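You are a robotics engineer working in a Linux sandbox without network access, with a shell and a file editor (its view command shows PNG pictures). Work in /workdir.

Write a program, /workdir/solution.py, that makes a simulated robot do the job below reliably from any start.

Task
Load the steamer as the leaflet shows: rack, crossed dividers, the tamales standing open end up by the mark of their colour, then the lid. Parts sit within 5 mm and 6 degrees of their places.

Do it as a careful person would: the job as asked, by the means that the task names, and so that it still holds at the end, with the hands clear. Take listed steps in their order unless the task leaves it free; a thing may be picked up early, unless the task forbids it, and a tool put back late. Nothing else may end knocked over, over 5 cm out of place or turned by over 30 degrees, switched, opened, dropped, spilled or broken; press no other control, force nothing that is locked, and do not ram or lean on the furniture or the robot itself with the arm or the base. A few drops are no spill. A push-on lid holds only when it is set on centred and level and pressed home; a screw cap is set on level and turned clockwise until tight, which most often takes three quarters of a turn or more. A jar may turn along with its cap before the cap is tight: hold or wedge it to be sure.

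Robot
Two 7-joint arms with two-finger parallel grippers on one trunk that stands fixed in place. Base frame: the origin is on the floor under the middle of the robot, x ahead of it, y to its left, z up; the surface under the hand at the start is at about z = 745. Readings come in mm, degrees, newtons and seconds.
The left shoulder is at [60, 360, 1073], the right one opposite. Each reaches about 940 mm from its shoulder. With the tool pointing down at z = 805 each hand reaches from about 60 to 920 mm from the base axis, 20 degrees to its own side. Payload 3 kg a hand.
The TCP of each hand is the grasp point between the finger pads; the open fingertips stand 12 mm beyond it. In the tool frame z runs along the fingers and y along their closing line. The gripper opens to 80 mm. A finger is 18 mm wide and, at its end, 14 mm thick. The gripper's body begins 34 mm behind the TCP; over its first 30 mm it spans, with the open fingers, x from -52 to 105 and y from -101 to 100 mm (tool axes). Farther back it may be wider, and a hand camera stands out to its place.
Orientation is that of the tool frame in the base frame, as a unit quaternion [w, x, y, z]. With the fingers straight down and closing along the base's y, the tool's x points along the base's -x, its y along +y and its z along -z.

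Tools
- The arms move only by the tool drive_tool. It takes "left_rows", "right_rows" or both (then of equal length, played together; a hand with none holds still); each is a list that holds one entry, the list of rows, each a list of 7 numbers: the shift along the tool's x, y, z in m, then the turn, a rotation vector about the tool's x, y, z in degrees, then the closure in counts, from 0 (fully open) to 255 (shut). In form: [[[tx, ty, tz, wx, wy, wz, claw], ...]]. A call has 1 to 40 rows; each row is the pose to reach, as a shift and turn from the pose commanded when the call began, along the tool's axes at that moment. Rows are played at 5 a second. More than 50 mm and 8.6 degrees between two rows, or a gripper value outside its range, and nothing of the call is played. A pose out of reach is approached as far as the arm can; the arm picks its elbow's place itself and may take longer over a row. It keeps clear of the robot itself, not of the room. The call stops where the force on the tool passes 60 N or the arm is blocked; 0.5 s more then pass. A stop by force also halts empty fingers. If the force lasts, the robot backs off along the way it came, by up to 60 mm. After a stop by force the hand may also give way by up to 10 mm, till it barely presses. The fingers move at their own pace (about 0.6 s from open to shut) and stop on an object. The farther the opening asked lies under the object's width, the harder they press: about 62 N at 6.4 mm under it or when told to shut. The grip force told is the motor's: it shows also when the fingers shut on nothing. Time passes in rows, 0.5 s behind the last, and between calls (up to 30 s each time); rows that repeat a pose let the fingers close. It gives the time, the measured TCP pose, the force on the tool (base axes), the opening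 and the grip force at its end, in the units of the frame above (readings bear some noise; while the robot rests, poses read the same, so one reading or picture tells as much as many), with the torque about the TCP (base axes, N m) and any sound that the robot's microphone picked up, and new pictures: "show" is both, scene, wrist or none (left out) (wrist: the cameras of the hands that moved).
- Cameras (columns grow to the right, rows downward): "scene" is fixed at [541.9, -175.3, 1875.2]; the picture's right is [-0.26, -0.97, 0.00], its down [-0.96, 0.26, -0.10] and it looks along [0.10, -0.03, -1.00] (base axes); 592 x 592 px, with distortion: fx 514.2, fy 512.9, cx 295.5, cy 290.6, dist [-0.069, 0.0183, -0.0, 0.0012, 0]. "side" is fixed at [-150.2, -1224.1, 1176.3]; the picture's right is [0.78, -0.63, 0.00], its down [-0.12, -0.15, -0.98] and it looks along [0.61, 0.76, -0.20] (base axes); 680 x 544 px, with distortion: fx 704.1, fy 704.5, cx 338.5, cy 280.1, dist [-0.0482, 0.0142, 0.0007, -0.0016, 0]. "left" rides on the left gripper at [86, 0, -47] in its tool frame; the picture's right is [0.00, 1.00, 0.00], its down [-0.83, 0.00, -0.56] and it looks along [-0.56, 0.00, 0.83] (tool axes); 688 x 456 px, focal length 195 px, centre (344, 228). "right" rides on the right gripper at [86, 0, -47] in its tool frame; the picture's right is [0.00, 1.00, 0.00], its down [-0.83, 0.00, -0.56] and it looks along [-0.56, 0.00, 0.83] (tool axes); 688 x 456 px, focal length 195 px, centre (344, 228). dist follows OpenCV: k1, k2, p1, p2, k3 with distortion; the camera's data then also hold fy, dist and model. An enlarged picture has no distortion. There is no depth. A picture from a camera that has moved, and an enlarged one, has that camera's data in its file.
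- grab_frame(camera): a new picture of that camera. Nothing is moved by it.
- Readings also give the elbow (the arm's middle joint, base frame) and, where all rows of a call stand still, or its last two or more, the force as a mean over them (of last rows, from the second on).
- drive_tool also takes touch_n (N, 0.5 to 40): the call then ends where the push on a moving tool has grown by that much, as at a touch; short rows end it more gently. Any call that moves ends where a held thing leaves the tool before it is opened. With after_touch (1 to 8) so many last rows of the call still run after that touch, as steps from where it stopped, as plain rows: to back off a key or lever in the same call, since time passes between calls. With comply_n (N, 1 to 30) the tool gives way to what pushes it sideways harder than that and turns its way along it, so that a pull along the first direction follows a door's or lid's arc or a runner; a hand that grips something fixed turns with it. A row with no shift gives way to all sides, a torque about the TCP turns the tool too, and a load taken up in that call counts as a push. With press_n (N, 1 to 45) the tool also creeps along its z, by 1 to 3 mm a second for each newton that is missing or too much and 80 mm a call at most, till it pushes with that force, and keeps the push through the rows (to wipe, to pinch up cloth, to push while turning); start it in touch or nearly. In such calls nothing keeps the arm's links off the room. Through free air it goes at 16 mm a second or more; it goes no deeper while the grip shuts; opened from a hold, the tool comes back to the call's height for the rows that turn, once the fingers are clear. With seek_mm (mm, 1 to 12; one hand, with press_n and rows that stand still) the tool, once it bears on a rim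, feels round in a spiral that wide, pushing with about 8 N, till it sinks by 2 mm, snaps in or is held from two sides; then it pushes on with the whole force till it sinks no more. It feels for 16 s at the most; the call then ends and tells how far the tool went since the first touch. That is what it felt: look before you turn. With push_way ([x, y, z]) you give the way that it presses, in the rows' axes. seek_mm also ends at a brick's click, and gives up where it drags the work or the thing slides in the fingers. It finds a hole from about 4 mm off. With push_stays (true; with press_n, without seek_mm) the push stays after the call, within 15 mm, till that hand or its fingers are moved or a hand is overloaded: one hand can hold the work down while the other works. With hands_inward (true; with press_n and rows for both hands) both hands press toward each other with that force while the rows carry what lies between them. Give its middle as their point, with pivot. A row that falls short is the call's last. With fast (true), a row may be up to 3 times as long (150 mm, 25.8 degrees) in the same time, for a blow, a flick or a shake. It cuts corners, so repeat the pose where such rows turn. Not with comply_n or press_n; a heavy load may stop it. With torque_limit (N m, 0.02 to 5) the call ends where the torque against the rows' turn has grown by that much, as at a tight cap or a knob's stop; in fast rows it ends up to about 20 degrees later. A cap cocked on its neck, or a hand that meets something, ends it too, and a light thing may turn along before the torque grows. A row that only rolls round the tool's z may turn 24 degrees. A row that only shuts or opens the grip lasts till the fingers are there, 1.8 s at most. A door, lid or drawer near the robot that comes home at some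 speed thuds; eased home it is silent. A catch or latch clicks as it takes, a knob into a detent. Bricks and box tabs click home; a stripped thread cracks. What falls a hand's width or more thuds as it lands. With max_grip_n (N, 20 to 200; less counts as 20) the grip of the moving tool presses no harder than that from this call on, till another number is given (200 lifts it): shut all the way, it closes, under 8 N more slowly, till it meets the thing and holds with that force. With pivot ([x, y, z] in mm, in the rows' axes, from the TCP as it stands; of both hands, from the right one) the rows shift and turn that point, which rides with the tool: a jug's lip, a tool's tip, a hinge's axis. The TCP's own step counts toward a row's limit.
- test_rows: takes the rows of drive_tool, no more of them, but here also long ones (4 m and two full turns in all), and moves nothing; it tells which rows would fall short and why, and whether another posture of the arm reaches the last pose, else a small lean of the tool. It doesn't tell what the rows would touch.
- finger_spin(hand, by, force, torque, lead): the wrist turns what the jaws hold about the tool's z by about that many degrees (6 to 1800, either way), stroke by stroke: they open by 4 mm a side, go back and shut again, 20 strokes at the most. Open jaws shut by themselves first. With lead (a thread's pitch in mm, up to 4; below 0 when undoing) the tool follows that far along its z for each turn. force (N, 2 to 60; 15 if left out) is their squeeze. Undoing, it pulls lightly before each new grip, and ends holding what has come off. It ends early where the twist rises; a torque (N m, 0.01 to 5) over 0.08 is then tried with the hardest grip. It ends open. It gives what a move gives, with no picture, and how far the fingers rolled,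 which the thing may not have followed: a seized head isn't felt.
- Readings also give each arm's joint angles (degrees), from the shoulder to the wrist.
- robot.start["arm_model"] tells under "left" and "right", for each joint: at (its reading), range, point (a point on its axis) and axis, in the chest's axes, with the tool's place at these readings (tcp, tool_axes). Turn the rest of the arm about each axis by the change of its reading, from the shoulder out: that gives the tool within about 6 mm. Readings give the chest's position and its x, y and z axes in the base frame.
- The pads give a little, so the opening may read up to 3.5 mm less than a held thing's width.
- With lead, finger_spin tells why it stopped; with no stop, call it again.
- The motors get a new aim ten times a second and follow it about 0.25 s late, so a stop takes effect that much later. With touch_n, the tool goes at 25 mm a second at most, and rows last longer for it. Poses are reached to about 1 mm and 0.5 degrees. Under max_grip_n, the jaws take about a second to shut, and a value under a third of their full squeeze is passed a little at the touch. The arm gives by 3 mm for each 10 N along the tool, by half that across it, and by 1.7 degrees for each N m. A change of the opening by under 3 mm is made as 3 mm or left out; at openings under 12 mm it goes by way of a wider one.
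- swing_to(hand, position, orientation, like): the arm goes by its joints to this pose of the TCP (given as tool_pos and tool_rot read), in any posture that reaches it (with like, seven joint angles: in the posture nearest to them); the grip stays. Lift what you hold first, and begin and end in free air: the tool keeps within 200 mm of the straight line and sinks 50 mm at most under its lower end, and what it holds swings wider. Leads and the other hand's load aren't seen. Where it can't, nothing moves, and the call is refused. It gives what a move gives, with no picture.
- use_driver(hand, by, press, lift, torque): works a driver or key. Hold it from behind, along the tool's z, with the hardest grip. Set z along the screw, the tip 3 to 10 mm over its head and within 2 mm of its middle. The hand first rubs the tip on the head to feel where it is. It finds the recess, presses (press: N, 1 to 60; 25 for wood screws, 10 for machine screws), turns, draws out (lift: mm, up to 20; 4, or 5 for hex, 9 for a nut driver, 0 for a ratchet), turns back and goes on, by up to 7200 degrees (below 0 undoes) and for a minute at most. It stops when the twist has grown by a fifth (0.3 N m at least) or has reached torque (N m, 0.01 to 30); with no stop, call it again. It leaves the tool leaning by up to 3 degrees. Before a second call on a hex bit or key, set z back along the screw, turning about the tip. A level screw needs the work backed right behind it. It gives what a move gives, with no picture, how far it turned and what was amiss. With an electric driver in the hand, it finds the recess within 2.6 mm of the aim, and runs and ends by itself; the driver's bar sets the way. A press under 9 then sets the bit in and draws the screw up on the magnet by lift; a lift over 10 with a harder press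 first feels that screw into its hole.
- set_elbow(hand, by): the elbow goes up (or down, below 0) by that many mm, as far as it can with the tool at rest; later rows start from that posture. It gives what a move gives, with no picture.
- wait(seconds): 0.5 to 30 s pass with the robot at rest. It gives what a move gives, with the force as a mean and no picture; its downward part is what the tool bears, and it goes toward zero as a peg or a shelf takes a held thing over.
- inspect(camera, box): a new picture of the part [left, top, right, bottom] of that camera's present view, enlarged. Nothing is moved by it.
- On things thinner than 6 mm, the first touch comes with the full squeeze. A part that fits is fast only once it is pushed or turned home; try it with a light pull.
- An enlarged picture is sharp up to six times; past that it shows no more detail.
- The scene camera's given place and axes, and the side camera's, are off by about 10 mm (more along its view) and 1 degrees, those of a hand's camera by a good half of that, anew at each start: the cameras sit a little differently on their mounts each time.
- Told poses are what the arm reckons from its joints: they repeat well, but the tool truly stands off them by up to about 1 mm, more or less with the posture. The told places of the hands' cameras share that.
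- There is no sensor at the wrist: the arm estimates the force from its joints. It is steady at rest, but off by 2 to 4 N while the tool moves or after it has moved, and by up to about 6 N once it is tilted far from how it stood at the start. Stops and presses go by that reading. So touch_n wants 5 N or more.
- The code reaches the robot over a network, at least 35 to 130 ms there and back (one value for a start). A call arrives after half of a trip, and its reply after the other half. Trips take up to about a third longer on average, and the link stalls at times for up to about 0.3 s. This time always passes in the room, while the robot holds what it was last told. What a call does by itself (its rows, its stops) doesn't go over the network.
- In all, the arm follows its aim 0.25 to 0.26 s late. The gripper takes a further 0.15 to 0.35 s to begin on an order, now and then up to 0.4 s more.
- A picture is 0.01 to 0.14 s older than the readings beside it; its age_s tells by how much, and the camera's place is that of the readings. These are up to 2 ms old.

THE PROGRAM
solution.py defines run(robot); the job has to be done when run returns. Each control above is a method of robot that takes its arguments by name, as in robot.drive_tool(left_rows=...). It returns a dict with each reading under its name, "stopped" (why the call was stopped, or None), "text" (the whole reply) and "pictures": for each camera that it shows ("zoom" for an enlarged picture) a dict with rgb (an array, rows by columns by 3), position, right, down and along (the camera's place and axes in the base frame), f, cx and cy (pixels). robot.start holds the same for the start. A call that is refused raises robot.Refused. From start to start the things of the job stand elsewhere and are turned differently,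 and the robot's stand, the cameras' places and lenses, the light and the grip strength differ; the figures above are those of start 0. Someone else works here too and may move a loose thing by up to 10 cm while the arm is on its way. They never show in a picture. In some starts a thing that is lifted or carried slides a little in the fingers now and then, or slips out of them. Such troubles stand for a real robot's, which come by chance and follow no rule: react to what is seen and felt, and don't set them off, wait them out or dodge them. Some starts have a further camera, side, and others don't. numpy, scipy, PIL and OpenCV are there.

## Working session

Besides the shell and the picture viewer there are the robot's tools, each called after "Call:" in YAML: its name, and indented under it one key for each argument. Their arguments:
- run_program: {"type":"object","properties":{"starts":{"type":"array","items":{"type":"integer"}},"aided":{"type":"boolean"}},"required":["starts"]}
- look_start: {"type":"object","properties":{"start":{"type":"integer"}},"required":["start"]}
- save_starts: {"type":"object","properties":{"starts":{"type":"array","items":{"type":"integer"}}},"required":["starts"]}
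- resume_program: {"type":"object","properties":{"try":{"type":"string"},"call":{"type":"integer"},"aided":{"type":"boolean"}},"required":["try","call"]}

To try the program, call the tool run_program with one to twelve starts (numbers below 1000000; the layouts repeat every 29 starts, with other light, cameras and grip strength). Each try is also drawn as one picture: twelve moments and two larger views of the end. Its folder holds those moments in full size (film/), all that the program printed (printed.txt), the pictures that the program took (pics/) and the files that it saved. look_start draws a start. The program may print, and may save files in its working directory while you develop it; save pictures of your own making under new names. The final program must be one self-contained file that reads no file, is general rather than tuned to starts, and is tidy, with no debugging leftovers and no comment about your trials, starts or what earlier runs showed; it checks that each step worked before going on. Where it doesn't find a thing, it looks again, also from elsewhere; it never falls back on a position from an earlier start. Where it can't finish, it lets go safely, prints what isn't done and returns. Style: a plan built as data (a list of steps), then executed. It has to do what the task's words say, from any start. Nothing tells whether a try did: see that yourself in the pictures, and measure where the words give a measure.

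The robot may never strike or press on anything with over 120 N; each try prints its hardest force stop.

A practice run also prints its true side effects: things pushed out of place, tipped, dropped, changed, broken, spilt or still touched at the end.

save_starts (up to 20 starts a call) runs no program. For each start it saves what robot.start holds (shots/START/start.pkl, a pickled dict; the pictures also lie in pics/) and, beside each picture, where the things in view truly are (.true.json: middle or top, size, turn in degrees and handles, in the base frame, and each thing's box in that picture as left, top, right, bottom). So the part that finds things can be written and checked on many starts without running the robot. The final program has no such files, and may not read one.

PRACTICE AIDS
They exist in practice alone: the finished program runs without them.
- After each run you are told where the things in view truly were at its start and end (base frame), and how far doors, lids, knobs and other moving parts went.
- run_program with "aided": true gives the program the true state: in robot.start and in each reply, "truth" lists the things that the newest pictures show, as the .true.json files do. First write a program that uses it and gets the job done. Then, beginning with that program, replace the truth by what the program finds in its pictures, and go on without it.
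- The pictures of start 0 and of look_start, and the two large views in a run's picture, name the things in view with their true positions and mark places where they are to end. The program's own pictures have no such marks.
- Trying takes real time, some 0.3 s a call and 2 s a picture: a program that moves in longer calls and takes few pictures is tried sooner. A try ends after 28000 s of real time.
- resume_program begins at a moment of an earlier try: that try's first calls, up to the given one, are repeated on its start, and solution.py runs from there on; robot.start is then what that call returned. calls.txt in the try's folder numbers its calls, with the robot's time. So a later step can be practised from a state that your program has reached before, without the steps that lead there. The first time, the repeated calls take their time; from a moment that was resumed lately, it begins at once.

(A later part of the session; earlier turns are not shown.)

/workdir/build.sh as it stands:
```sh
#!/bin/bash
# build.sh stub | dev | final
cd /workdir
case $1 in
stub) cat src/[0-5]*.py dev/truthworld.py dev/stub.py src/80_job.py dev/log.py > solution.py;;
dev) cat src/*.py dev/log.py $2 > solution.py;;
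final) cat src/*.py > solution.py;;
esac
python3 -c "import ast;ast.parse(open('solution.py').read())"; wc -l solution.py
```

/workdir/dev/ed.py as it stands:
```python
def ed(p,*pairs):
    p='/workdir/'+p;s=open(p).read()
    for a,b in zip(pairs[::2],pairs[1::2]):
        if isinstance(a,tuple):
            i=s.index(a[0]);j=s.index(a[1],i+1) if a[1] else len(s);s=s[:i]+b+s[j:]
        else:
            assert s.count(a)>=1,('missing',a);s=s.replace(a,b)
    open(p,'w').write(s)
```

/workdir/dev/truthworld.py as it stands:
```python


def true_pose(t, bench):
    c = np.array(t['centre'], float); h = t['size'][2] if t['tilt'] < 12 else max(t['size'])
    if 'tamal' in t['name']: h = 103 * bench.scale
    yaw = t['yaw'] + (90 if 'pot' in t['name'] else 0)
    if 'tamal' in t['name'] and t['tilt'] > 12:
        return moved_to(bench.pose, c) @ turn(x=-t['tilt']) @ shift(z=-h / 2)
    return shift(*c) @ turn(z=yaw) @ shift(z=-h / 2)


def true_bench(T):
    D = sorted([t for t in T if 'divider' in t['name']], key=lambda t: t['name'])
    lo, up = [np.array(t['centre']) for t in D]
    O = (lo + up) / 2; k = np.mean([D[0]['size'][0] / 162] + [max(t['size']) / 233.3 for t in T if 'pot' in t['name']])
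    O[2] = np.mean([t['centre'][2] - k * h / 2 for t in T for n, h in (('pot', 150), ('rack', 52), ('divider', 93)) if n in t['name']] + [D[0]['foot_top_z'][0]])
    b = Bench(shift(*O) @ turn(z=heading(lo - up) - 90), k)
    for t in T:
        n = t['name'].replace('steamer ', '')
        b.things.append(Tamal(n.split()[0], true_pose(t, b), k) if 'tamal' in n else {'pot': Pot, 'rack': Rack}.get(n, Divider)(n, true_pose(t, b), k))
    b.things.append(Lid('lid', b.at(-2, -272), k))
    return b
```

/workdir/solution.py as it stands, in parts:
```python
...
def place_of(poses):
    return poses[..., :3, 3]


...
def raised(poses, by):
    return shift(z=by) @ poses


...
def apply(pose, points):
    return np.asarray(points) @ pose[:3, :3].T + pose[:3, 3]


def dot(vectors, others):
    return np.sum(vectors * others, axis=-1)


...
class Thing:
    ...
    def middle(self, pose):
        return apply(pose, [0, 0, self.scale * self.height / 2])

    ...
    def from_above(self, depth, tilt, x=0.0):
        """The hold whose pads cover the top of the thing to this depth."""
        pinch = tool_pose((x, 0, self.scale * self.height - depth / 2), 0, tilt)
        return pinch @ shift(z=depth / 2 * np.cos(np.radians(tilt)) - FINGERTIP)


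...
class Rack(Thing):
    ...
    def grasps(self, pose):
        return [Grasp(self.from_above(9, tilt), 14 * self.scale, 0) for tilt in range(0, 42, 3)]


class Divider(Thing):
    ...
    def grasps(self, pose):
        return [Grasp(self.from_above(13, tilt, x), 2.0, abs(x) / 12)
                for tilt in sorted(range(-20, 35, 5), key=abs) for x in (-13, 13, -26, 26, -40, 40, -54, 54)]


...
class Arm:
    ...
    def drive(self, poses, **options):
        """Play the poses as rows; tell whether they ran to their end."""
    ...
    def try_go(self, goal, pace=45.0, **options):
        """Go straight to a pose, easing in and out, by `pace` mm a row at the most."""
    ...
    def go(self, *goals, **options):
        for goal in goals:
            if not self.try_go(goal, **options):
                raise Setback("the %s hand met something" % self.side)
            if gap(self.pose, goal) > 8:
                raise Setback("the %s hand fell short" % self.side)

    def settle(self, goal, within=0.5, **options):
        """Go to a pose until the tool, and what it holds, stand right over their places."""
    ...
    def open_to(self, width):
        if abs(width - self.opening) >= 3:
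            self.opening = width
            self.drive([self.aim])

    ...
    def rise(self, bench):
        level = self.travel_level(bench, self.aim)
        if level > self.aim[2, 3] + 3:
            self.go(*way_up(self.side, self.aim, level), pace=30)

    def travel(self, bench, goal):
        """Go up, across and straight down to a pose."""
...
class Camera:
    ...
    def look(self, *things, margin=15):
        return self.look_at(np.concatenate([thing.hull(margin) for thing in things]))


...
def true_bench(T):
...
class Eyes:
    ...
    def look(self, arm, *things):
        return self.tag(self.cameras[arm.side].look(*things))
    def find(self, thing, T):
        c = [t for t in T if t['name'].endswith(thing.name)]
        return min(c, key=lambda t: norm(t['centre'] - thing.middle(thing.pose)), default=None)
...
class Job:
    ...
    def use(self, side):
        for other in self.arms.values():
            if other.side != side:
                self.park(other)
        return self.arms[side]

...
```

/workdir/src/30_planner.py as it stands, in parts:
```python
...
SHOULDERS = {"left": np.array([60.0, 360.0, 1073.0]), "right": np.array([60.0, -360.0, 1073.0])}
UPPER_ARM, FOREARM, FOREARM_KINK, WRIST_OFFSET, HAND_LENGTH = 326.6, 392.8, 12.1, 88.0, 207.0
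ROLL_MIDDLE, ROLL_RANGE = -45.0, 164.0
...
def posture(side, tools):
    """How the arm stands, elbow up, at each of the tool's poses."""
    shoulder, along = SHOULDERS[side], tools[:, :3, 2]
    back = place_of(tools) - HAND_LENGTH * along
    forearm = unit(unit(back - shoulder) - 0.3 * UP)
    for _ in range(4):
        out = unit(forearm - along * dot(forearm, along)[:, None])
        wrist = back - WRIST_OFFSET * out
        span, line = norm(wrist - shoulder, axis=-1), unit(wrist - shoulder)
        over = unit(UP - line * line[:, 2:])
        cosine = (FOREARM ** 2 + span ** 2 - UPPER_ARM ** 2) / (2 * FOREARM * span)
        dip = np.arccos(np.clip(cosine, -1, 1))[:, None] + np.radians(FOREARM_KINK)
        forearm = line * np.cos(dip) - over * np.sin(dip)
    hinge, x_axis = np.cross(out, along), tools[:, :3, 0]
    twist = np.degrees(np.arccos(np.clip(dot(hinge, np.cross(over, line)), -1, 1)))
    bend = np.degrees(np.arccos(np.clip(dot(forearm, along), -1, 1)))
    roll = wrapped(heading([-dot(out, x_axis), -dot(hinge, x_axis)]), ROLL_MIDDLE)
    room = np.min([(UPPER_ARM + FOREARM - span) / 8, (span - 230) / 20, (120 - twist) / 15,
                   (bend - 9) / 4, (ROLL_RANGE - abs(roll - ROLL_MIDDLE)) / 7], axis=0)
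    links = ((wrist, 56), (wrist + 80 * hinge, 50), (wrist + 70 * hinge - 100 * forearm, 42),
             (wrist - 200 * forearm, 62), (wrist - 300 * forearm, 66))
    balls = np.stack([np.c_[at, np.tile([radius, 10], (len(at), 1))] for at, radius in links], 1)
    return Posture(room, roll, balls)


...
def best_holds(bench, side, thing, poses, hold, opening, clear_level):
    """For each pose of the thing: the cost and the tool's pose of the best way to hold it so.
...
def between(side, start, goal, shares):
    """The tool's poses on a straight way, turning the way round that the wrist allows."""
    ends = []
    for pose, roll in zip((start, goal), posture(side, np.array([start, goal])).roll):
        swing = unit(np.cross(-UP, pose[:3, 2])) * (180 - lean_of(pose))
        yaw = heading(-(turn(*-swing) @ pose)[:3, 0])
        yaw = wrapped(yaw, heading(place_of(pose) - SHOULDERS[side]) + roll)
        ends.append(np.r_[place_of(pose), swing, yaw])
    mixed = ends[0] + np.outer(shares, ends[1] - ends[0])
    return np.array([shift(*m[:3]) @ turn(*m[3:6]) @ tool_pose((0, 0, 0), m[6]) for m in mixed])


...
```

Call:
run_program:
  starts: [0,3,4,5,7,14,18,24]
  aided: true

```text
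start 0: the program ran to its end; ended at 104 s after 54 calls; force stops 0; side effects: none; picture: runs/015_start0/film.png
truly, at the start (base frame, mm): steamer pot middle [795.0, -249.0, 829.0], turned -93.0 degrees; steamer rack middle [844.0, -35.0, 781.0], turned 1.0 degrees; lower divider middle [838.0, -134.0, 801.0], turned -3.0 degrees; upper divider middle [826.0, -399.0, 801.0], turned -3.0 degrees; green tamal middle [656.0, -655.0, 797.0], turned 2.0 degrees; green tamal middle [585.0, -436.0, 797.0], turned 61.0 degrees; green tamal middle [714.0, -18.0, 806.0], turned -93.0 degrees; red tamal middle [692.0, -507.0, 806.0], turned -93.0 degrees; red tamal middle [711.0, -85.0, 806.0], turned -93.0 degrees; red tamal middle [652.0, 52.0, 806.0], turned -93.0 degrees; pink tamal middle [695.0, -440.0, 806.0], turned -93.0 degrees; pink tamal middle [717.0, 49.0, 806.0], turned -93.0 degrees; pink tamal middle [649.0, -15.0, 806.0], turned -93.0 degrees; yellow tamal middle [689.0, -574.0, 806.0], turned -93.0 degrees; yellow tamal middle [626.0, -504.0, 806.0], turned -93.0 degrees; yellow tamal middle [645.0, -82.0, 806.0], turned -93.0 degrees
truly, at the end (base frame, mm): steamer pot middle [700.0, -258.0, 829.0], turned -91.0 degrees; steamer rack middle [844.0, -35.0, 781.0], turned 1.0 degrees; lower divider middle [838.0, -134.0, 801.0], turned -3.0 degrees; upper divider middle [826.0, -399.0, 801.0], turned -3.0 degrees; green tamal middle [656.0, -655.0, 797.0], turned 2.0 degrees; green tamal middle [585.0, -436.0, 797.0], turned 61.0 degrees; green tamal middle [714.0, -18.0, 806.0], turned -93.0 degrees; red tamal middle [692.0, -507.0, 806.0], turned -93.0 degrees; red tamal middle [711.0, -85.0, 806.0], turned -93.0 degrees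; red tamal middle [652.0, 52.0, 806.0], turned -93.0 degrees; pink tamal middle [695.0, -440.0, 806.0], turned -93.0 degrees; pink tamal middle [717.0, 49.0, 806.0], turned -93.0 degrees; pink tamal middle [648.0, -15.0, 806.0], turned -93.0 degrees; yellow tamal middle [689.0, -574.0, 806.0], turned -93.0 degrees; yellow tamal middle [626.0, -504.0, 806.0], turned -93.0 degrees; yellow tamal middle [645.0, -82.0, 806.0], turned -93.0 degrees
put in the rack: the right hand fell short
put in the rack: the right hand fell short
put in the rack: the right hand fell short
not done: put in the rack it failed 3 times

start 3: the program ran to its end; ended at 368 s after 250 calls; force stops 0; side effects: ts tamal red1 is still touched; picture: runs/015_start3/film.png
truly, at the start (base frame, mm): steamer pot middle [720.0, -81.0, 840.0], turned -94.0 degrees; steamer rack middle [826.0, 174.0, 790.0], turned -91.0 degrees; lower divider middle [819.0, 48.0, 811.0], turned -1.0 degrees; upper divider middle [815.0, -225.0, 811.0], turned -1.0 degrees; green tamal middle [612.0, -408.0, 816.0], turned -91.0 degrees; green tamal middle [614.0, -270.0, 816.0], turned -91.0 degrees; green tamal middle [688.0, 163.0, 816.0], turned -91.0 degrees; red tamal middle [681.0, -340.0, 816.0], turned -91.0 degrees; red tamal middle [687.0, 94.0, 816.0], turned -91.0 degrees; red tamal middle [622.0, 233.0, 816.0], turned -91.0 degrees; pink tamal middle [682.0, -271.0, 816.0], turned -91.0 degrees; pink tamal middle [724.0, 310.0, 806.0], turned 142.0 degrees; pink tamal middle [621.0, 164.0, 816.0], turned -91.0 degrees; yellow tamal middle [706.0, -441.0, 816.0], turned -84.0 degrees; yellow tamal middle [613.0, -339.0, 816.0], turned -91.0 degrees; yellow tamal middle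 [620.0, 95.0, 816.0], turned -91.0 degrees
truly, at the end (base frame, mm): steamer pot middle [680.0, -101.0, 840.0], turned -94.0 degrees; steamer rack middle [679.0, -100.0, 794.0], turned -174.0 degrees; lower divider middle [680.0, -100.0, 842.0], turned -94.0 degrees; upper divider middle [680.0, -101.0, 842.0], turned -4.0 degrees; green tamal middle [741.0, -125.0, 847.0], turned -24.0 degrees; green tamal middle [695.0, -165.0, 847.0], turned 146.0 degrees; green tamal middle [704.0, -130.0, 847.0], turned -93.0 degrees; red tamal middle [703.0, -41.0, 847.0], turned 66.0 degrees; red tamal middle [731.0, -43.0, 991.0], turned 103.0 degrees; red tamal middle [622.0, 233.0, 816.0], turned -91.0 degrees; pink tamal middle [682.0, -271.0, 816.0], turned -91.0 degrees; pink tamal middle [724.0, 310.0, 806.0], turned 142.0 degrees; pink tamal middle [621.0, 164.0, 816.0], turned -91.0 degrees; yellow tamal middle [706.0, -441.0, 816.0], turned -84.0 degrees; yellow tamal middle [613.0, -339.0, 816.0], turned -91.0 degrees; yellow tamal middle [620.0, 95.0, 816.0], turned -91.0 degrees
r -1 1 1 0; l 0 0 1 0; u -1 0 1 0; g 1 1 1 0; g -1 -1 1 0; g -1 -1 1 0; r -2 0 1 0; stand red tamal 2: the right hand fell short
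not done: stand red tamal 2 still held

start 4: the program ran to its end; ended at 105 s after 78 calls; force stops 0; side effects: none; picture: runs/015_start4/film.png
truly, at the start (base frame, mm): steamer pot middle [747.0, -141.0, 837.0], turned -98.0 degrees; steamer rack middle [870.0, 124.0, 789.0], turned -96.0 degrees; lower divider middle [852.0, 4.0, 809.0], turned -6.0 degrees; upper divider middle [824.0, -259.0, 809.0], turned -6.0 degrees; green tamal middle [633.0, -504.0, 805.0], turned -59.0 degrees; green tamal middle [627.0, -284.0, 814.0], turned -96.0 degrees; green tamal middle [737.0, 127.0, 814.0], turned -96.0 degrees; red tamal middle [684.0, -357.0, 814.0], turned -96.0 degrees; red tamal middle [730.0, 60.0, 814.0], turned -96.0 degrees; red tamal middle [679.0, 200.0, 814.0], turned -96.0 degrees; pink tamal middle [692.0, -291.0, 814.0], turned -96.0 degrees; pink tamal middle [770.0, 272.0, 805.0], turned 112.0 degrees; pink tamal middle [672.0, 134.0, 814.0], turned -96.0 degrees; yellow tamal middle [727.0, -515.0, 805.0], turned -155.0 degrees; yellow tamal middle [620.0, -350.0, 814.0], turned -96.0 degrees; yellow tamal middle [665.0, 67.0, 814.0], turned -96.0 degrees
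truly, at the end (base frame, mm): steamer pot middle [762.0, -122.0, 837.0], turned -96.0 degrees; steamer rack middle [764.0, -119.0, 793.0], turned -126.0 degrees; lower divider middle [852.0, 4.0, 809.0], turned -6.0 degrees; upper divider middle [824.0, -259.0, 809.0], turned -6.0 degrees; green tamal middle [633.0, -504.0, 805.0], turned -59.0 degrees; green tamal middle [627.0, -284.0, 814.0], turned -96.0 degrees; green tamal middle [737.0, 127.0, 814.0], turned -96.0 degrees; red tamal middle [684.0, -357.0, 814.0], turned -96.0 degrees; red tamal middle [730.0, 60.0, 814.0], turned -96.0 degrees; red tamal middle [679.0, 200.0, 814.0], turned -96.0 degrees; pink tamal middle [692.0, -291.0, 814.0], turned -96.0 degrees; pink tamal middle [770.0, 272.0, 805.0], turned 112.0 degrees; pink tamal middle [672.0, 134.0, 814.0], turned -96.0 degrees; yellow tamal middle [727.0, -515.0, 805.0], turned -155.0 degrees; yellow tamal middle [620.0, -350.0, 814.0], turned -96.0 degrees; yellow tamal middle [665.0, 67.0, 814.0], turned -96.0 degrees

 pot moved 55 [72.   3.  -0.1] -96.0
r 2 3 1 0; not done: put in the lower divider no grasp brings the lower divider to its place

start 5: the program ran to its end; ended at 314 s after 192 calls; force stops 0; side effects: none; picture: runs/015_start5/film.png
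truly, at the start (base frame, mm): steamer pot middle [796.0, -179.0, 837.0], turned -96.0 degrees; steamer rack middle [897.0, 72.0, 788.0], turned -96.0 degrees; lower divider middle [880.0, -51.0, 809.0], turned -6.0 degrees; upper divider middle [853.0, -318.0, 809.0], turned -6.0 degrees; green tamal middle [638.0, -526.0, 814.0], turned -162.0 degrees; green tamal middle [653.0, -346.0, 814.0], turned -96.0 degrees; green tamal middle [761.0, 73.0, 814.0], turned -96.0 degrees; red tamal middle [712.0, -420.0, 814.0], turned -96.0 degrees; red tamal middle [754.0, 5.0, 814.0], turned -96.0 degrees; red tamal middle [702.0, 147.0, 814.0], turned -96.0 degrees; pink tamal middle [719.0, -352.0, 814.0], turned -96.0 degrees; pink tamal middle [829.0, 217.0, 804.0], turned 116.0 degrees; pink tamal middle [695.0, 79.0, 814.0], turned -96.0 degrees; yellow tamal middle [706.0, -488.0, 814.0], turned -96.0 degrees; yellow tamal middle [647.0, -414.0, 814.0], turned -96.0 degrees; yellow tamal middle [688.0, 12.0, 814.0], turned -96.0 degrees
truly, at the end (base frame, mm): steamer pot middle [699.0, -183.0, 837.0], turned -95.0 degrees; steamer rack middle [700.0, -183.0, 792.0], turned -174.0 degrees; lower divider middle [700.0, -184.0, 839.0], turned 85.0 degrees; upper divider middle [699.0, -184.0, 839.0], turned -5.0 degrees; green tamal middle [758.0, -211.0, 844.0], turned -24.0 degrees; green tamal middle [715.0, -245.0, 844.0], turned 145.0 degrees; green tamal middle [761.0, 73.0, 814.0], turned -96.0 degrees; red tamal middle [712.0, -420.0, 814.0], turned -96.0 degrees; red tamal middle [754.0, 5.0, 814.0], turned -96.0 degrees; red tamal middle [702.0, 147.0, 814.0], turned -96.0 degrees; pink tamal middle [719.0, -352.0, 814.0], turned -96.0 degrees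; pink tamal middle [829.0, 217.0, 804.0], turned 116.0 degrees; pink tamal middle [695.0, 79.0, 814.0], turned -96.0 degrees; yellow tamal middle [706.0, -488.0, 814.0], turned -96.0 degrees; yellow tamal middle [647.0, -414.0, 814.0], turned -96.0 degrees; yellow tamal middle [688.0, 12.0, 814.0], turned -96.0 degrees
r 0 0 1 0; l 1 -1 1 0; u 0 -1 1 0; g 0 -2 1 0; g 1 1 1 0; stand green tamal 3: the right hand fell short
stand green tamal 3: the right hand fell short
stand green tamal 3: the right hand fell short
not done: stand green tamal 3 it failed 3 times

start 7: the program ran to its end; ended at 253 s after 180 calls; force stops 0; side effects: ts tamal green1 broken; ts tamal green1 is still touched; picture: runs/015_start7/film.png
truly, at the start (base frame, mm): steamer pot middle [773.0, -39.0, 828.0], turned -90.0 degrees; steamer rack middle [852.0, 235.0, 776.0], turned -90.0 degrees; lower divider middle [847.0, 104.0, 798.0], turned 0.0 degrees; upper divider middle [849.0, -182.0, 798.0], turned 0.0 degrees; green tamal middle [672.0, -401.0, 803.0], turned 136.0 degrees; green tamal middle [642.0, -229.0, 803.0], turned -90.0 degrees; green tamal middle [709.0, 222.0, 803.0], turned -90.0 degrees; red tamal middle [712.0, -301.0, 803.0], turned -90.0 degrees; red tamal middle [710.0, 150.0, 803.0], turned -90.0 degrees; red tamal middle [639.0, 293.0, 803.0], turned -90.0 degrees; pink tamal middle [712.0, -229.0, 803.0], turned -90.0 degrees; pink tamal middle [707.0, 334.0, 803.0], turned -178.0 degrees; pink tamal middle [639.0, 221.0, 803.0], turned -90.0 degrees; yellow tamal middle [766.0, -425.0, 803.0], turned -106.0 degrees; yellow tamal middle [642.0, -301.0, 803.0], turned -90.0 degrees; yellow tamal middle [640.0, 150.0, 803.0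], turned -90.0 degrees
truly, at the end (base frame, mm): steamer pot middle [706.0, -39.0, 828.0], turned -89.0 degrees; steamer rack middle [705.0, -40.0, 780.0], turned 0.0 degrees; lower divider middle [706.0, -38.0, 830.0], turned -89.0 degrees; upper divider middle [705.0, -39.0, 830.0], turned 1.0 degrees; green tamal middle [672.0, -401.0, 803.0], turned 136.0 degrees; green tamal middle [643.0, -229.0, 803.0], turned -88.0 degrees; green tamal middle [709.0, 222.0, 803.0], turned -90.0 degrees; red tamal middle [712.0, -301.0, 803.0], turned -90.0 degrees; red tamal middle [710.0, 150.0, 803.0], turned -90.0 degrees; red tamal middle [639.0, 293.0, 803.0], turned -90.0 degrees; pink tamal middle [711.0, -229.0, 803.0], turned -90.0 degrees; pink tamal middle [706.0, 334.0, 803.0], turned -178.0 degrees; pink tamal middle [639.0, 221.0, 803.0], turned -90.0 degrees; yellow tamal middle [766.0, -425.0, 803.0], turned -106.0 degrees; yellow tamal middle [642.0, -301.0, 803.0], turned -90.0 degrees; yellow tamal middle [640.0, 150.0, 803.0], turned -90.0 degrees
r -1 -1 1 0; l 0 1 1 0; u -1 0 1 0; stand green tamal 1: the fingers missed the green tamal
stand green tamal 1: the fingers missed the green tamal
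stand green tamal 1: the fingers missed the green tamal
not done: stand green tamal 1 it failed 3 times

start 14: the program ran to its end; ended at 389 s after 247 calls; force stops 0; side effects: ts tamal green0 broken; ts tamal green1 broken; ts tamal green2 broken; ts tamal red0 broken; ts tamal red0 is still touched; picture: runs/015_start14/film.png
truly, at the start (base frame, mm): steamer pot middle [809.0, -189.0, 843.0], turned -92.0 degrees; steamer rack middle [888.0, 64.0, 791.0], turned -94.0 degrees; lower divider middle [874.0, -65.0, 813.0], turned -4.0 degrees; upper divider middle [853.0, -343.0, 813.0], turned -4.0 degrees; green tamal middle [657.0, -598.0, 808.0], turned 61.0 degrees; green tamal middle [645.0, -377.0, 818.0], turned -94.0 degrees; green tamal middle [747.0, 62.0, 818.0], turned -94.0 degrees; red tamal middle [709.0, -453.0, 818.0], turned -94.0 degrees; red tamal middle [742.0, -9.0, 818.0], turned -94.0 degrees; red tamal middle [683.0, 137.0, 818.0], turned -94.0 degrees; pink tamal middle [714.0, -382.0, 818.0], turned -94.0 degrees; pink tamal middle [752.0, 132.0, 818.0], turned -94.0 degrees; pink tamal middle [678.0, 67.0, 818.0], turned -94.0 degrees; yellow tamal middle [704.0, -523.0, 818.0], turned -94.0 degrees; yellow tamal middle [640.0, -448.0, 818.0], turned -94.0 degrees; yellow tamal middle [673.0, -4.0, 818.0], turned -94.0 degrees
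truly, at the end (base frame, mm): steamer pot middle [690.0, -204.0, 843.0], turned -90.0 degrees; steamer rack middle [690.0, -205.0, 795.0], turned -140.0 degrees; lower divider middle [690.0, -204.0, 845.0], turned -90.0 degrees; upper divider middle [690.0, -204.0, 845.0], turned 0.0 degrees; green tamal middle [755.0, -225.0, 850.0], turned 130.0 degrees; green tamal middle [711.0, -267.0, 850.0], turned 149.0 degrees; green tamal middle [717.0, -232.0, 850.0], turned 96.0 degrees; red tamal middle [708.0, -453.0, 818.0], turned -94.0 degrees; red tamal middle [742.0, -9.0, 818.0], turned -94.0 degrees; red tamal middle [683.0, 137.0, 818.0], turned -94.0 degrees; pink tamal middle [714.0, -382.0, 818.0], turned -94.0 degrees; pink tamal middle [752.0, 132.0, 818.0], turned -94.0 degrees; pink tamal middle [678.0, 67.0, 818.0], turned -94.0 degrees; yellow tamal middle [704.0, -523.0, 818.0], turned -94.0 degrees; yellow tamal middle [640.0, -448.0, 818.0], turned -94.0 degrees; yellow tamal middle [673.0, -4.0, 818.0], turned -94.0 degrees
r 0 -1 0 0; 
  held 85 lower divider tool [ 7.9 -0.3 12.9] 1 1.4
l 0 0 1 0; u 0 0 1 0; g 2 0 0 0; g -1 0 0 0;   ! 196 right set_in [-1.9  0.  -0.6] ['stopped in row 29 (right hand): the force on the t']

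  held 197 green tamal tool [0.3 1.  4.9] 1 16.7
g 0 -1 0 0; stand red tamal 1: the fingers missed the red tamal
stand red tamal 1: the fingers missed the red tamal
stand red tamal 1: the fingers missed the red tamal
not done: stand red tamal 1 it failed 3 times

start 18: the program ran to its end; ended at 224 s after 161 calls; force stops 0; side effects: ts tamal green0 broken; picture: runs/015_start18/film.png
truly, at the start (base frame, mm): steamer pot middle [742.0, -76.0, 844.0], turned -87.0 degrees; steamer rack middle [836.0, 207.0, 792.0], turned -85.0 degrees; lower divider middle [842.0, 76.0, 814.0], turned 5.0 degrees; upper divider middle [865.0, -206.0, 814.0], turned 5.0 degrees; green tamal middle [726.0, -488.0, 809.0], turned 84.0 degrees; green tamal middle [662.0, -272.0, 819.0], turned -85.0 degrees; green tamal middle [695.0, 182.0, 819.0], turned -85.0 degrees; red tamal middle [738.0, -338.0, 819.0], turned -85.0 degrees; red tamal middle [701.0, 111.0, 819.0], turned -85.0 degrees; red tamal middle [620.0, 248.0, 819.0], turned -85.0 degrees; pink tamal middle [732.0, -267.0, 819.0], turned -85.0 degrees; pink tamal middle [713.0, 345.0, 809.0], turned -129.0 degrees; pink tamal middle [626.0, 177.0, 819.0], turned -85.0 degrees; yellow tamal middle [840.0, -449.0, 819.0], turned 0.0 degrees; yellow tamal middle [668.0, -344.0, 819.0], turned -85.0 degrees; yellow tamal middle [632.0, 105.0, 819.0], turned -85.0 degrees
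truly, at the end (base frame, mm): steamer pot middle [695.0, -77.0, 844.0], turned -87.0 degrees; steamer rack middle [696.0, -76.0, 796.0], turned 40.0 degrees; lower divider middle [694.0, -78.0, 846.0], turned -87.0 degrees; upper divider middle [694.0, -77.0, 846.0], turned 3.0 degrees; green tamal middle [726.0, -488.0, 809.0], turned 83.0 degrees; green tamal middle [662.0, -272.0, 819.0], turned -85.0 degrees; green tamal middle [695.0, 182.0, 819.0], turned -85.0 degrees; red tamal middle [738.0, -338.0, 819.0], turned -85.0 degrees; red tamal middle [701.0, 111.0, 819.0], turned -85.0 degrees; red tamal middle [620.0, 248.0, 819.0], turned -85.0 degrees; pink tamal middle [732.0, -267.0, 819.0], turned -85.0 degrees; pink tamal middle [713.0, 345.0, 809.0], turned -129.0 degrees; pink tamal middle [626.0, 177.0, 819.0], turned -85.0 degrees; yellow tamal middle [840.0, -449.0, 819.0], turned 0.0 degrees; yellow tamal middle [668.0, -344.0, 819.0], turned -85.0 degrees; yellow tamal middle [632.0, 105.0, 819.0], turned -85.0 degrees

  held 56 rack tool [-0.4  0.6  2.9] 1 14.6
r 3 2 0 0; l 0 -1 1 0; u -1 0 1 0; stand green tamal 1: the right hand fell short
stand green tamal 1: the fingers missed the green tamal
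stand green tamal 1: the right hand fell short
not done: stand green tamal 1 it failed 3 times

start 24: the program ran to its end; ended at 153 s after 90 calls; force stops 0; side effects: ts rack is still touched; picture: runs/015_start24/film.png
truly, at the start (base frame, mm): steamer pot middle [765.0, -111.0, 836.0], turned -89.0 degrees; steamer rack middle [836.0, 147.0, 787.0], turned -89.0 degrees; lower divider middle [833.0, 24.0, 808.0], turned 1.0 degrees; upper divider middle [837.0, -241.0, 808.0], turned 1.0 degrees; green tamal middle [726.0, -509.0, 803.0], turned -112.0 degrees; green tamal middle [643.0, -290.0, 812.0], turned -89.0 degrees; green tamal middle [702.0, 133.0, 812.0], turned -89.0 degrees; red tamal middle [710.0, -356.0, 812.0], turned -89.0 degrees; red tamal middle [703.0, 66.0, 812.0], turned -89.0 degrees; red tamal middle [636.0, 199.0, 812.0], turned -89.0 degrees; pink tamal middle [709.0, -289.0, 812.0], turned -89.0 degrees; pink tamal middle [770.0, 299.0, 785.0], turned -163.0 degrees; pink tamal middle [637.0, 132.0, 812.0], turned -89.0 degrees; yellow tamal middle [711.0, -423.0, 812.0], turned -89.0 degrees; yellow tamal middle [644.0, -357.0, 812.0], turned -89.0 degrees; yellow tamal middle [638.0, 65.0, 812.0], turned -89.0 degrees
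truly, at the end (base frame, mm): steamer pot middle [685.0, -125.0, 836.0], turned -89.0 degrees; steamer rack middle [827.0, 71.0, 957.0], turned -22.0 degrees; lower divider middle [833.0, 24.0, 808.0], turned 1.0 degrees; upper divider middle [837.0, -241.0, 808.0], turned 1.0 degrees; green tamal middle [726.0, -509.0, 803.0], turned -112.0 degrees; green tamal middle [643.0, -290.0, 812.0], turned -89.0 degrees; green tamal middle [702.0, 133.0, 812.0], turned -89.0 degrees; red tamal middle [710.0, -356.0, 812.0], turned -89.0 degrees; red tamal middle [703.0, 66.0, 812.0], turned -89.0 degrees; red tamal middle [636.0, 199.0, 812.0], turned -89.0 degrees; pink tamal middle [709.0, -289.0, 812.0], turned -89.0 degrees; pink tamal middle [770.0, 299.0, 785.0], turned -163.0 degrees; pink tamal middle [637.0, 132.0, 812.0], turned -89.0 degrees; yellow tamal middle [711.0, -423.0, 812.0], turned -89.0 degrees; yellow tamal middle [644.0, -357.0, 812.0], turned -89.0 degrees; yellow tamal middle [638.0, 65.0, 812.0], turned -89.0 degrees
  ! 53 left take [ 1.5  0.8 -2.5] ['stopped in row 5 (left hand): the held thing left ']
put in the rack: the left hand met something
  now steamer rack [  5. 256.  26.] 0
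put in the rack: the left hand fell short
not done: put in the rack still held
```

```bash
cd /workdir; for s in 3 5 7 14 18; do echo "start $s: $(grep -A1 ' grip take' runs/015_start$s/log.txt | grep -o ' w [0-9.]*' | tr -d 'w\n')"; done; for s in 0 3 5 18 24; do echo == $s; grep -m1 -B3 "out of reach" runs/015_start$s/log.txt | sed 's/F \[[^]]*\]//;s/hand out of reach, approached as far as the arm can//' | cut -c1-190; done; grep -h "lift_elbow" -B1 runs/015_start3/log.txt | sed 's/F \[[^]]*\]//' | cut -c1-200 | head -8; grep -A3 -B3 "^53 " runs/015_start24/log.txt | cut -c1-220;  grep -A1 -B6 "^85 " runs/015_start14/log.txt | cut -c1-120; grep -A1 -B9 "^56 " runs/015_start18/log.txt | cut -c1-120
```

```text
start 3:   14.2  14.2  2.0  2.0  2.0  2.0  24.6  24.6  24.6  24.6  24.4  24.4  24.4  24.4  24.7  24.7
start 5:   14.0  14.0  1.6  1.6  2.0  2.0  24.6  24.6  24.6  24.6
start 7:   15.2  15.2  2.3  2.3  2.3  2.3  17.8  23.3  11.7  17.6  11.6
start 14:   15.0  15.0  2.0  1.4  2.2  2.2  21.6  16.2  21.8  18.5  21.7  18.6  21.0  27.4  19.2  24.7  18.1
start 18:   14.8  14.8  2.1  2.1  1.8  1.8  20.8  26.5
== 0
   truth pot [2.8 2.4 0. ] 0 -91.0
== approach rack right lean 21
39 66.3 r open_to approach take [ 614.  -269.3  972.3]  w 29.7 q [ -2   9  12 123  -3  48  95]
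40 69.4 r travel approach take [822.6 -55.5 943. ]  w 29.7 q [ 55  77 -78  61  89  75 119] right : row 10 (row 10: joint 7 at its end (1 is at the sho
== 3
248 inspect right measure_held take
   held red tamal [ 0.4 -0.4 -0. ] 0 -91.0
249 360.6 r rise travel set_in [ 686.6   93.3 1047.8]  w 24.7 q [ 29  43  11  60  -7  73 -10]
250 368.1 r travel set_in [ 731.5  -45.9 1045.8]  w 24.7 q [  59   78 -100   56   85  108  119] right : row 29 (row 29: joint 7 at its end (1 is at the sho
== 5
== approach green tamal right lean 5
129 197.3 r open_to approach take [ 685.6 -182.1  947.4]  w 40.6 q [ 16  23   0 107  -3  45  23]
130 203.8 r travel approach take [ 640.2 -525.4  948.8]  w 40.6 q [ 45  46 -71 108  44  67 118]
131 204.7 r lift_elbow travel approach [ 640.1 -525.6  948.9]  w 40.6 q [ 45  46 -71 108  44  67 118] right : row 1
== 18
== approach green tamal right lean 0
134 177.2 r open_to approach take [669.1 -79.2 960.6]  w 41.9 q [ 29  25  -4 102   0  48  22]
135 184.1 r travel approach take [ 726.  -488.   958.4]  w 41.9 q [  43   88 -100   89   88  100  118]
136 184.9 r lift_elbow travel approach [ 725.9 -488.3  958.5]  w 41.9 q [  43   88 -100   89   88  100  119] right : row 1
== 24
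78 inspect left measure_held take
   held rack [-0.   1.2  0.3] 0 -89.0
79 137.1 l rise travel set_in [835.1 149.1 987.7]  w 13.9 q [  16   53   -2   51    3   70 -195]
80 139.6 l travel set_in [837.2 107.2 987.2]  w 13.9 q [  19   66   -4   28    6   81 -157] left : row 9 (row 9: the arm is stretched; short by 5.0 mm 
4 2.7 l travel park use [ 349.9  377.5 1087.9]  w 80.0 q [  8 -60 -17 166  -5  62 -41]
5 3.6 l lift_elbow travel park [ 349.6  378.1 1087.7]  w 80.0 q [  3 -59 -12 166   0  62 -45]
   truth rack [0.  0.  0.1] 0 -89.0
51 88.9 l settle approach take [835.4 147.5 816.5] F [ 1.  -1.2  1.4] w 29.8 q [  17   65   -3   55    5   54 -197]
52 90.3 l grip take [835.4 147.5 816.3] F [ 1.2 -1.3  1.4] w 13.9 q [  17   65   -3   55    5   54 -197]
53 91.8 l take [835.4 147.2 847.3] F [ 1.5  0.8 -2.5] w 0.0 q [  17   62   -3   56    5   56 -196] stopped in row 5 (left hand): the held thing left the tool; the commanded pose is now the measured one
54 93.3 l open_to release recover [835.5 147.3 847.4] F [ 1.7  0.5 -1.1] w 6.0 q [  17   62   -3   56    5   56 -196]
55 95.2 l rise travel park [835.6 147.4 946. ] F [ 0.2  1.3 -0.5] w 6.0 q [  16   55   -2   54    4   65 -196]
56 97.6 l travel park recover [ 689.1  102.2 1002.6] F [ 3.5  1.9 -0.7] w 6.0 q [  24   23   -2   98    2   52 -188]
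80 128.6 r approach take [845.9 -63.4 860.6] F [-3.  -1.1  0.2] w 18.2 q [ 22  62  -1  57 -12  43  33]
81 grab_frame right approach take
   truth lower divider [0.  0.  0.2] 2 -4.0
82 129.6 r settle approach take [845.9 -63.4 860.7] F [-2.9 -1.1  0.2] w 18.2 q [ 22  62  -1  57 -12  43  33]
83 131.0 r grip take [845.9 -63.4 860.7] F [-3.3 -0.5  0. ] w 2.0 q [ 22  62  -1  57 -12  43  34]
84 132.8 r take [846.2 -63.  895.8] F [-2.   0.8 -2.4] w 1.4 q [ 22  59  -1  58 -11  46  33]
85 grab_frame right measure_held take
   held lower divider [ -3.1  -0.1 -14.8] 1 -4.0
48 69.7 l settle approach take [835.6 206.7 821.7] F [-0.6 -1.2  0.1] w 31.2 q [   6   64   10   54  -12   60 -118]
49 71.1 l grip take [835.6 206.7 821.2] F [-0.1 -0.4 -0.3] w 14.8 q [   7   65    9   54  -13   61 -118]
50 72.8 l take [836.1 206.5 856.9] F [ 0.3 -0.8 -2.8] w 14.8 q [   6   62   10   54  -12   64 -118]
51 grab_frame left measure_held take
   held rack [ 0.6 -0.   1.2] 0 -86.0
52 75.3 l rise travel set_in [ 836.2  206.1 1005.2] F [ 1.  -0.2 -1.2] w 14.8 q [   7   56   11   43  -12   80 -120]
53 80.7 l travel set_in [ 718.2  110.8 1004.4] F [ 0.9 -1.2 -1.2] w 14.6 q [26 33 -7 80  5 70 11]
54 81.4 l travel set_in [ 718.2  111.2 1004. ] F [ 1.1 -1.5 -1.1] w 14.6 q [26 33 -7 80  5 70 11]
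55 grab_frame left measure_held set_in
56 inspect right measure_held set_in
   truth pot [ 0.   0.  -0.2] 0 -87.0
```

```bash
cd /workdir/dev; python3 - <<'E'
from ed import ed
ed('src/30_planner.py',"-dot(hinge, x_axis)])","MIRROR[side] * dot(hinge, x_axis)])","SHOULDERS[side]) + roll)","SHOULDERS[side]) - MIRROR[side] * roll)","UPPER_ARM, FOREARM, F","MIRROR = {\"left\": -1, \"right\": 1}  # the way in which an arm's joints count\nUPPER_ARM, FOREARM, F")
E
cd ..; ./build.sh stub; cat >> solution.py <<'E'
def _run(robot):
    job = Job(robot)
    seen = {(t['name'], tuple(t['centre'])): t for t in robot.start['truth']}
    job.bench = job.eyes.bench = b = true_bench(list(seen.values()))
    arm = job.use('right')
    T = [t for t in b.things if 'tamal' in t.name and apply(inv(b.pose), place_of(t.pose))[1] < 0][:5]
    for t, lim in zip(T, (4, 7, 10, 13, 16)):
        g = t.grasps(t.pose)[0]
        c, p = best_holds(b, 'right', t, t.pose[None], g.hold, 40, 0)
        arm.rise(b); arm.open_to(40); arm.travel(b, p[0]); arm.settle(p[0])
        o = []
        for w in np.arange(27.5 * b.scale, 15, -0.5):
            arm.open_to(w + 3.5); arm.opening = w; arm.drive([arm.aim] * 2, max_grip_n=20)
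            f = robot.last['right_finger_force']
            if f > 0.5: o.append('%.1f/%.1f/%.1f' % (w, arm.width, f))
            if f > lim: break
        arm.go(raised(arm.aim, 12), pace=5); o.append('up %.1f/%.1f' % (arm.width, robot.last['right_finger_force']))
        e = job.eyes.find(t, job.eyes.look(arm, t).truth)
        arm.go(raised(arm.aim, -11), pace=5); arm.open_to(40)
        print(t.name, *o, e['centre'] - t.middle(t.pose), e['tilt'])
    arm.rise(b)
E
python3 - <<'E'
import cv2,glob
f=sorted(glob.glob('/workdir/runs/015_start24/film/*'));print([x[-14:] for x in f])
im=cv2.imread(f[-1]);cv2.imwrite('/workdir/v/arm.png',cv2.resize(im,None,fx=700/im.shape[1],fy=700/im.shape[1],interpolation=3))
E
```

```text
992 solution.py
['film/00_0s.png', 'film/01_6s.png', 'ilm/02_19s.png', 'ilm/03_28s.png', 'ilm/04_49s.png', 'ilm/05_69s.png', 'ilm/06_92s.png', 'lm/07_104s.png', 'lm/08_114s.png', 'lm/09_127s.png', 'lm/10_142s.png', 'lm/11_153s.png']
```

Call:
run_program:
  starts: [7,3]
  aided: true

```text
start 7: the program ran to its end; ended at 296 s after 232 calls; force stops 0; side effects: ts tamal green0 broken; ts tamal green1 broken; ts tamal red0 broken; ts tamal pink0 broken; ts tamal yellow0 broken; picture: runs/016_start7/film.png
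truly, at the start (base frame, mm): steamer pot middle [773.0, -39.0, 828.0], turned -90.0 degrees; steamer rack middle [852.0, 235.0, 776.0], turned -90.0 degrees; lower divider middle [847.0, 104.0, 798.0], turned 0.0 degrees; upper divider middle [849.0, -182.0, 798.0], turned 0.0 degrees; green tamal middle [672.0, -401.0, 803.0], turned 136.0 degrees; green tamal middle [642.0, -229.0, 803.0], turned -90.0 degrees; green tamal middle [709.0, 222.0, 803.0], turned -90.0 degrees; red tamal middle [712.0, -301.0, 803.0], turned -90.0 degrees; red tamal middle [710.0, 150.0, 803.0], turned -90.0 degrees; red tamal middle [639.0, 293.0, 803.0], turned -90.0 degrees; pink tamal middle [712.0, -229.0, 803.0], turned -90.0 degrees; pink tamal middle [707.0, 334.0, 803.0], turned -178.0 degrees; pink tamal middle [639.0, 221.0, 803.0], turned -90.0 degrees; yellow tamal middle [766.0, -425.0, 803.0], turned -106.0 degrees; yellow tamal middle [642.0, -301.0, 803.0], turned -90.0 degrees; yellow tamal middle [640.0, 150.0, 803.0], turned -90.0 degrees
truly, at the end (base frame, mm): steamer pot middle [773.0, -39.0, 828.0], turned -90.0 degrees; steamer rack middle [852.0, 235.0, 776.0], turned -90.0 degrees; lower divider middle [847.0, 104.0, 798.0], turned 0.0 degrees; upper divider middle [849.0, -182.0, 798.0], turned 0.0 degrees; green tamal middle [672.0, -401.0, 803.0], turned 136.0 degrees; green tamal middle [642.0, -229.0, 803.0], turned -90.0 degrees; green tamal middle [709.0, 222.0, 803.0], turned -90.0 degrees; red tamal middle [712.0, -301.0, 803.0], turned -90.0 degrees; red tamal middle [710.0, 150.0, 803.0], turned -90.0 degrees; red tamal middle [639.0, 293.0, 803.0], turned -90.0 degrees; pink tamal middle [711.0, -229.0, 803.0], turned -90.0 degrees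; pink tamal middle [707.0, 334.0, 803.0], turned -178.0 degrees; pink tamal middle [639.0, 221.0, 803.0], turned -90.0 degrees; yellow tamal middle [767.0, -424.0, 803.0], turned -107.0 degrees; yellow tamal middle [642.0, -301.0, 803.0], turned -90.0 degrees; yellow tamal middle [640.0, 150.0, 803.0], turned -90.0 degrees
green tamal 27.7/22.8/10.3 up 27.8/0.1 [0. 0. 0.] 0
  ! 61 right [-1.2  0.6  3.8] ['stopped in row 2 (right hand): the held thing left']
green tamal 27.2/27.4/0.9 26.7/26.9/1.0 26.2/26.6/1.6 25.7/26.5/1.5 25.2/26.4/1.9 24.7/26.0/3.5 24.2/26.0/3.6 23.7/25.6/6.0 23.2/25.5/5.6 22.7/25.2/5.4 22.2/25.0/5.5 21.7/24.2/6.6 21.2/23.6/6.8 20.7/20.6/3.1 20.2/21.2/2.7 19.7/21.1/2.4 19.2/20.6/4.4 18.7/20.6/4.1 18.2/20.7/4.2 17.7/20.4/6.0 17.2/20.2/8.1 up 20.2/8.0 [ 0.  0. 12.] 1
  ! 95 right [0.1 2.6 2.1] ['stopped in row 2 (right hand): the held thing left']
red tamal 27.2/26.1/2.4 26.7/23.1/12.1 up 26.6/0.0 [0. 0. 0.] 0
pink tamal 27.2/27.4/1.2 26.7/26.9/1.6 26.2/26.7/1.7 25.7/26.7/2.6 25.2/26.2/2.6 24.7/26.0/4.3 24.2/26.1/4.2 23.7/26.1/3.9 23.2/25.6/5.5 22.7/25.4/5.5 22.2/25.1/6.1 21.7/24.3/6.7 21.2/23.5/6.9 20.7/23.3/7.1 20.2/22.9/7.3 19.7/22.7/6.8 19.2/22.4/7.8 18.7/19.5/2.1 18.2/19.5/2.2 17.7/19.0/3.3 17.2/19.0/3.5 16.7/19.0/3.5 16.2/18.7/6.5 15.7/18.6/6.4 15.2/18.5/8.6 up 18.5/8.1 [-1.  0. 12.] 0
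  ! 181 right [0.3 1.1 2.5] ['stopped in row 2 (right hand): the held thing left']
  ! 227 right [-0.6  1.   2. ] ['stopped in row 2 (right hand): the held thing left']
yellow tamal 27.2/27.3/1.4 26.7/22.9/12.4 23.7/23.7/0.6 23.2/19.5/13.1 20.7/20.9/1.6 20.2/20.7/1.5 19.7/20.3/1.3 19.2/20.3/2.5 18.7/19.9/3.4 18.2/19.8/4.3 17.7/19.7/3.6 17.2/19.5/5.9 16.7/19.5/5.8 16.2/19.2/7.7 15.7/19.2/8.2 15.2/15.1/14.4 up 14.9/13.7 [ 1.  1. 11.] 0

start 3: the program crashed; ended at 128 s after 104 calls; force stops 0; side effects: ts tamal red0 broken; ts tamal pink0 broken; ts tamal yellow0 is still touched; picture: runs/016_start3/film.png
truly, at the start (base frame, mm): steamer pot middle [720.0, -81.0, 840.0], turned -94.0 degrees; steamer rack middle [826.0, 174.0, 790.0], turned -91.0 degrees; lower divider middle [819.0, 48.0, 811.0], turned -1.0 degrees; upper divider middle [815.0, -225.0, 811.0], turned -1.0 degrees; green tamal middle [612.0, -408.0, 816.0], turned -91.0 degrees; green tamal middle [614.0, -270.0, 816.0], turned -91.0 degrees; green tamal middle [688.0, 163.0, 816.0], turned -91.0 degrees; red tamal middle [681.0, -340.0, 816.0], turned -91.0 degrees; red tamal middle [687.0, 94.0, 816.0], turned -91.0 degrees; red tamal middle [622.0, 233.0, 816.0], turned -91.0 degrees; pink tamal middle [682.0, -271.0, 816.0], turned -91.0 degrees; pink tamal middle [724.0, 310.0, 806.0], turned 142.0 degrees; pink tamal middle [621.0, 164.0, 816.0], turned -91.0 degrees; yellow tamal middle [706.0, -441.0, 816.0], turned -84.0 degrees; yellow tamal middle [613.0, -339.0, 816.0], turned -91.0 degrees; yellow tamal middle [620.0, 95.0, 816.0], turned -91.0 degrees
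truly, at the end (base frame, mm): steamer pot middle [720.0, -81.0, 840.0], turned -94.0 degrees; steamer rack middle [826.0, 174.0, 790.0], turned -91.0 degrees; lower divider middle [819.0, 48.0, 811.0], turned -1.0 degrees; upper divider middle [815.0, -225.0, 811.0], turned -1.0 degrees; green tamal middle [612.0, -408.0, 816.0], turned -91.0 degrees; green tamal middle [614.0, -270.0, 816.0], turned -91.0 degrees; green tamal middle [688.0, 163.0, 816.0], turned -91.0 degrees; red tamal middle [680.0, -340.0, 816.0], turned -91.0 degrees; red tamal middle [687.0, 94.0, 816.0], turned -91.0 degrees; red tamal middle [622.0, 233.0, 816.0], turned -91.0 degrees; pink tamal middle [681.0, -271.0, 816.0], turned -91.0 degrees; pink tamal middle [724.0, 310.0, 806.0], turned 142.0 degrees; pink tamal middle [621.0, 164.0, 816.0], turned -91.0 degrees; yellow tamal middle [706.0, -441.0, 816.0], turned -84.0 degrees; yellow tamal middle [613.0, -339.0, 816.0], turned -91.0 degrees; yellow tamal middle [620.0, 95.0, 816.0], turned -91.0 degrees
green tamal 26.7/26.5/3.3 26.2/25.4/8.9 up 25.4/9.3 [ 0.  0. 12.] 0
green tamal 26.7/26.7/1.7 26.2/25.4/8.9 up 25.4/8.9 [ 0.  0. 11.] 0
  ! 55 right [-0.2  0.7  0.6] ['stopped in row 2 (right hand): the held thing left']
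  ! 59 right [-0.8  0.7  0.1] ['stopped in row 2 (right hand): the held thing left']
red tamal 26.7/26.7/1.2 26.2/26.3/3.8 25.7/26.1/4.6 25.2/21.4/36.0 up 24.8/0.0 [-1.  0.  0.] 0
  ! 81 right [ 0.8 -0.1  2.4] ['stopped in row 2 (right hand): the held thing left']
pink tamal 27.2/26.9/0.8 26.2/25.5/9.0 25.7/26.3/3.9 25.2/21.6/37.0 up 25.0/0.0 [-1.  0.  0.] 0
  ! 101 right [0.8 2.  2. ] ['stopped in row 2 (right hand): the held thing left']
  ! 104 right [1.1 2.  1.7] ['stopped in row 1 (right hand): the held thing left']
Traceback (most recent call last):
  File "solution.py", line 992, in run
    _run(SPY)
    ~~~~^^^^^
  File "solution.py", line 1009, in _run
    arm.go(raised(arm.aim, 12), pace=5); o.append('up %.1f/%.1f' % (arm.width, robot.last['right_finger_force']))
    ~~~~~~^^^^^^^^^^^^^^^^^^^^^^^^^^^^^
  File "solution.py", line 558, in go
    raise Setback("the %s hand met something" % self.side)
<run_path>.Setback: the right hand met something
```

View /workdir/v/arm.png

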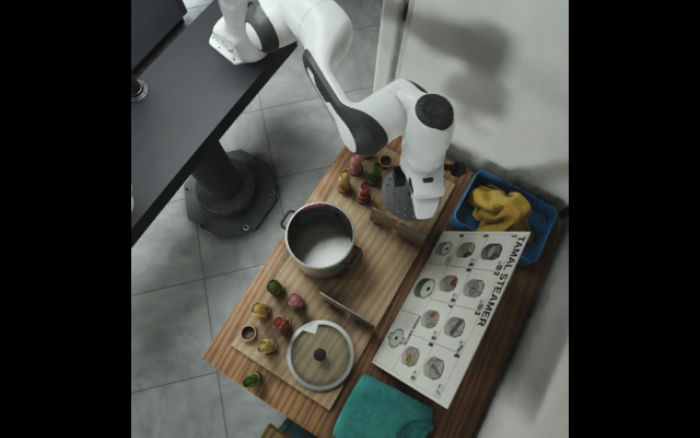

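```bash
cd /workdir; ./build.sh stub; cat >> solution.py <<'E'
def _run(robot):
    job = Job(robot)
    seen = {(t['name'], tuple(t['centre'])): t for t in robot.start['truth']}
    job.bench = job.eyes.bench = b = true_bench(list(seen.values()))
    arm = job.use('right')
    T = [t for t in b.things if 'tamal' in t.name and apply(inv(b.pose), place_of(t.pose))[1] < 0][:6]
    out=[]
    for i, t in enumerate(T):
        g = t.from_above((10,10,20,10,10,20)[i],0)
        c, p = best_holds(b, 'right', t, t.pose[None], g, 40, 0)
        arm.rise(b); arm.open_to(40); arm.travel(b, p[0]); arm.settle(p[0])
        if i == 4: arm.drive([arm.aim], max_grip_n=20)
        o = []
        for w in np.arange((27 if i%3<2 else 30) * b.scale, 15, -0.5):
            arm.open_to(38); arm.opening = w; arm.drive([arm.aim] * (1 if i==3 else 5))
            f = robot.last['right_finger_force']; s='%.1f/%.1f/%.1f' % (w, arm.width, f); w0=arm.width
            arm.drive([arm.aim]*2); f2 = robot.last['right_finger_force']
            if abs(f2-f)>0.6 or abs(w0-arm.width)>.15: s+='>%.1f/%.1f' % (arm.width, f2)
            o.append(s)
            if max(f,f2) > (3,9,9,9,9,9)[i]: break
        arm.try_go(raised(arm.aim, 12), pace=5); o.append('up %.1f/%.1f' % (arm.width, robot.last['right_finger_force']))
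        e = job.eyes.find(t, job.eyes.look(arm, t).truth)
        arm.try_go(raised(arm.aim, -11), pace=5); arm.open_to(40)
        out.append((t.name, *o, e['centre'] - t.middle(t.pose), e['tilt']))
    arm.rise(b)
    for o in out: print(*o)
E
```

```text
992 solution.py
```

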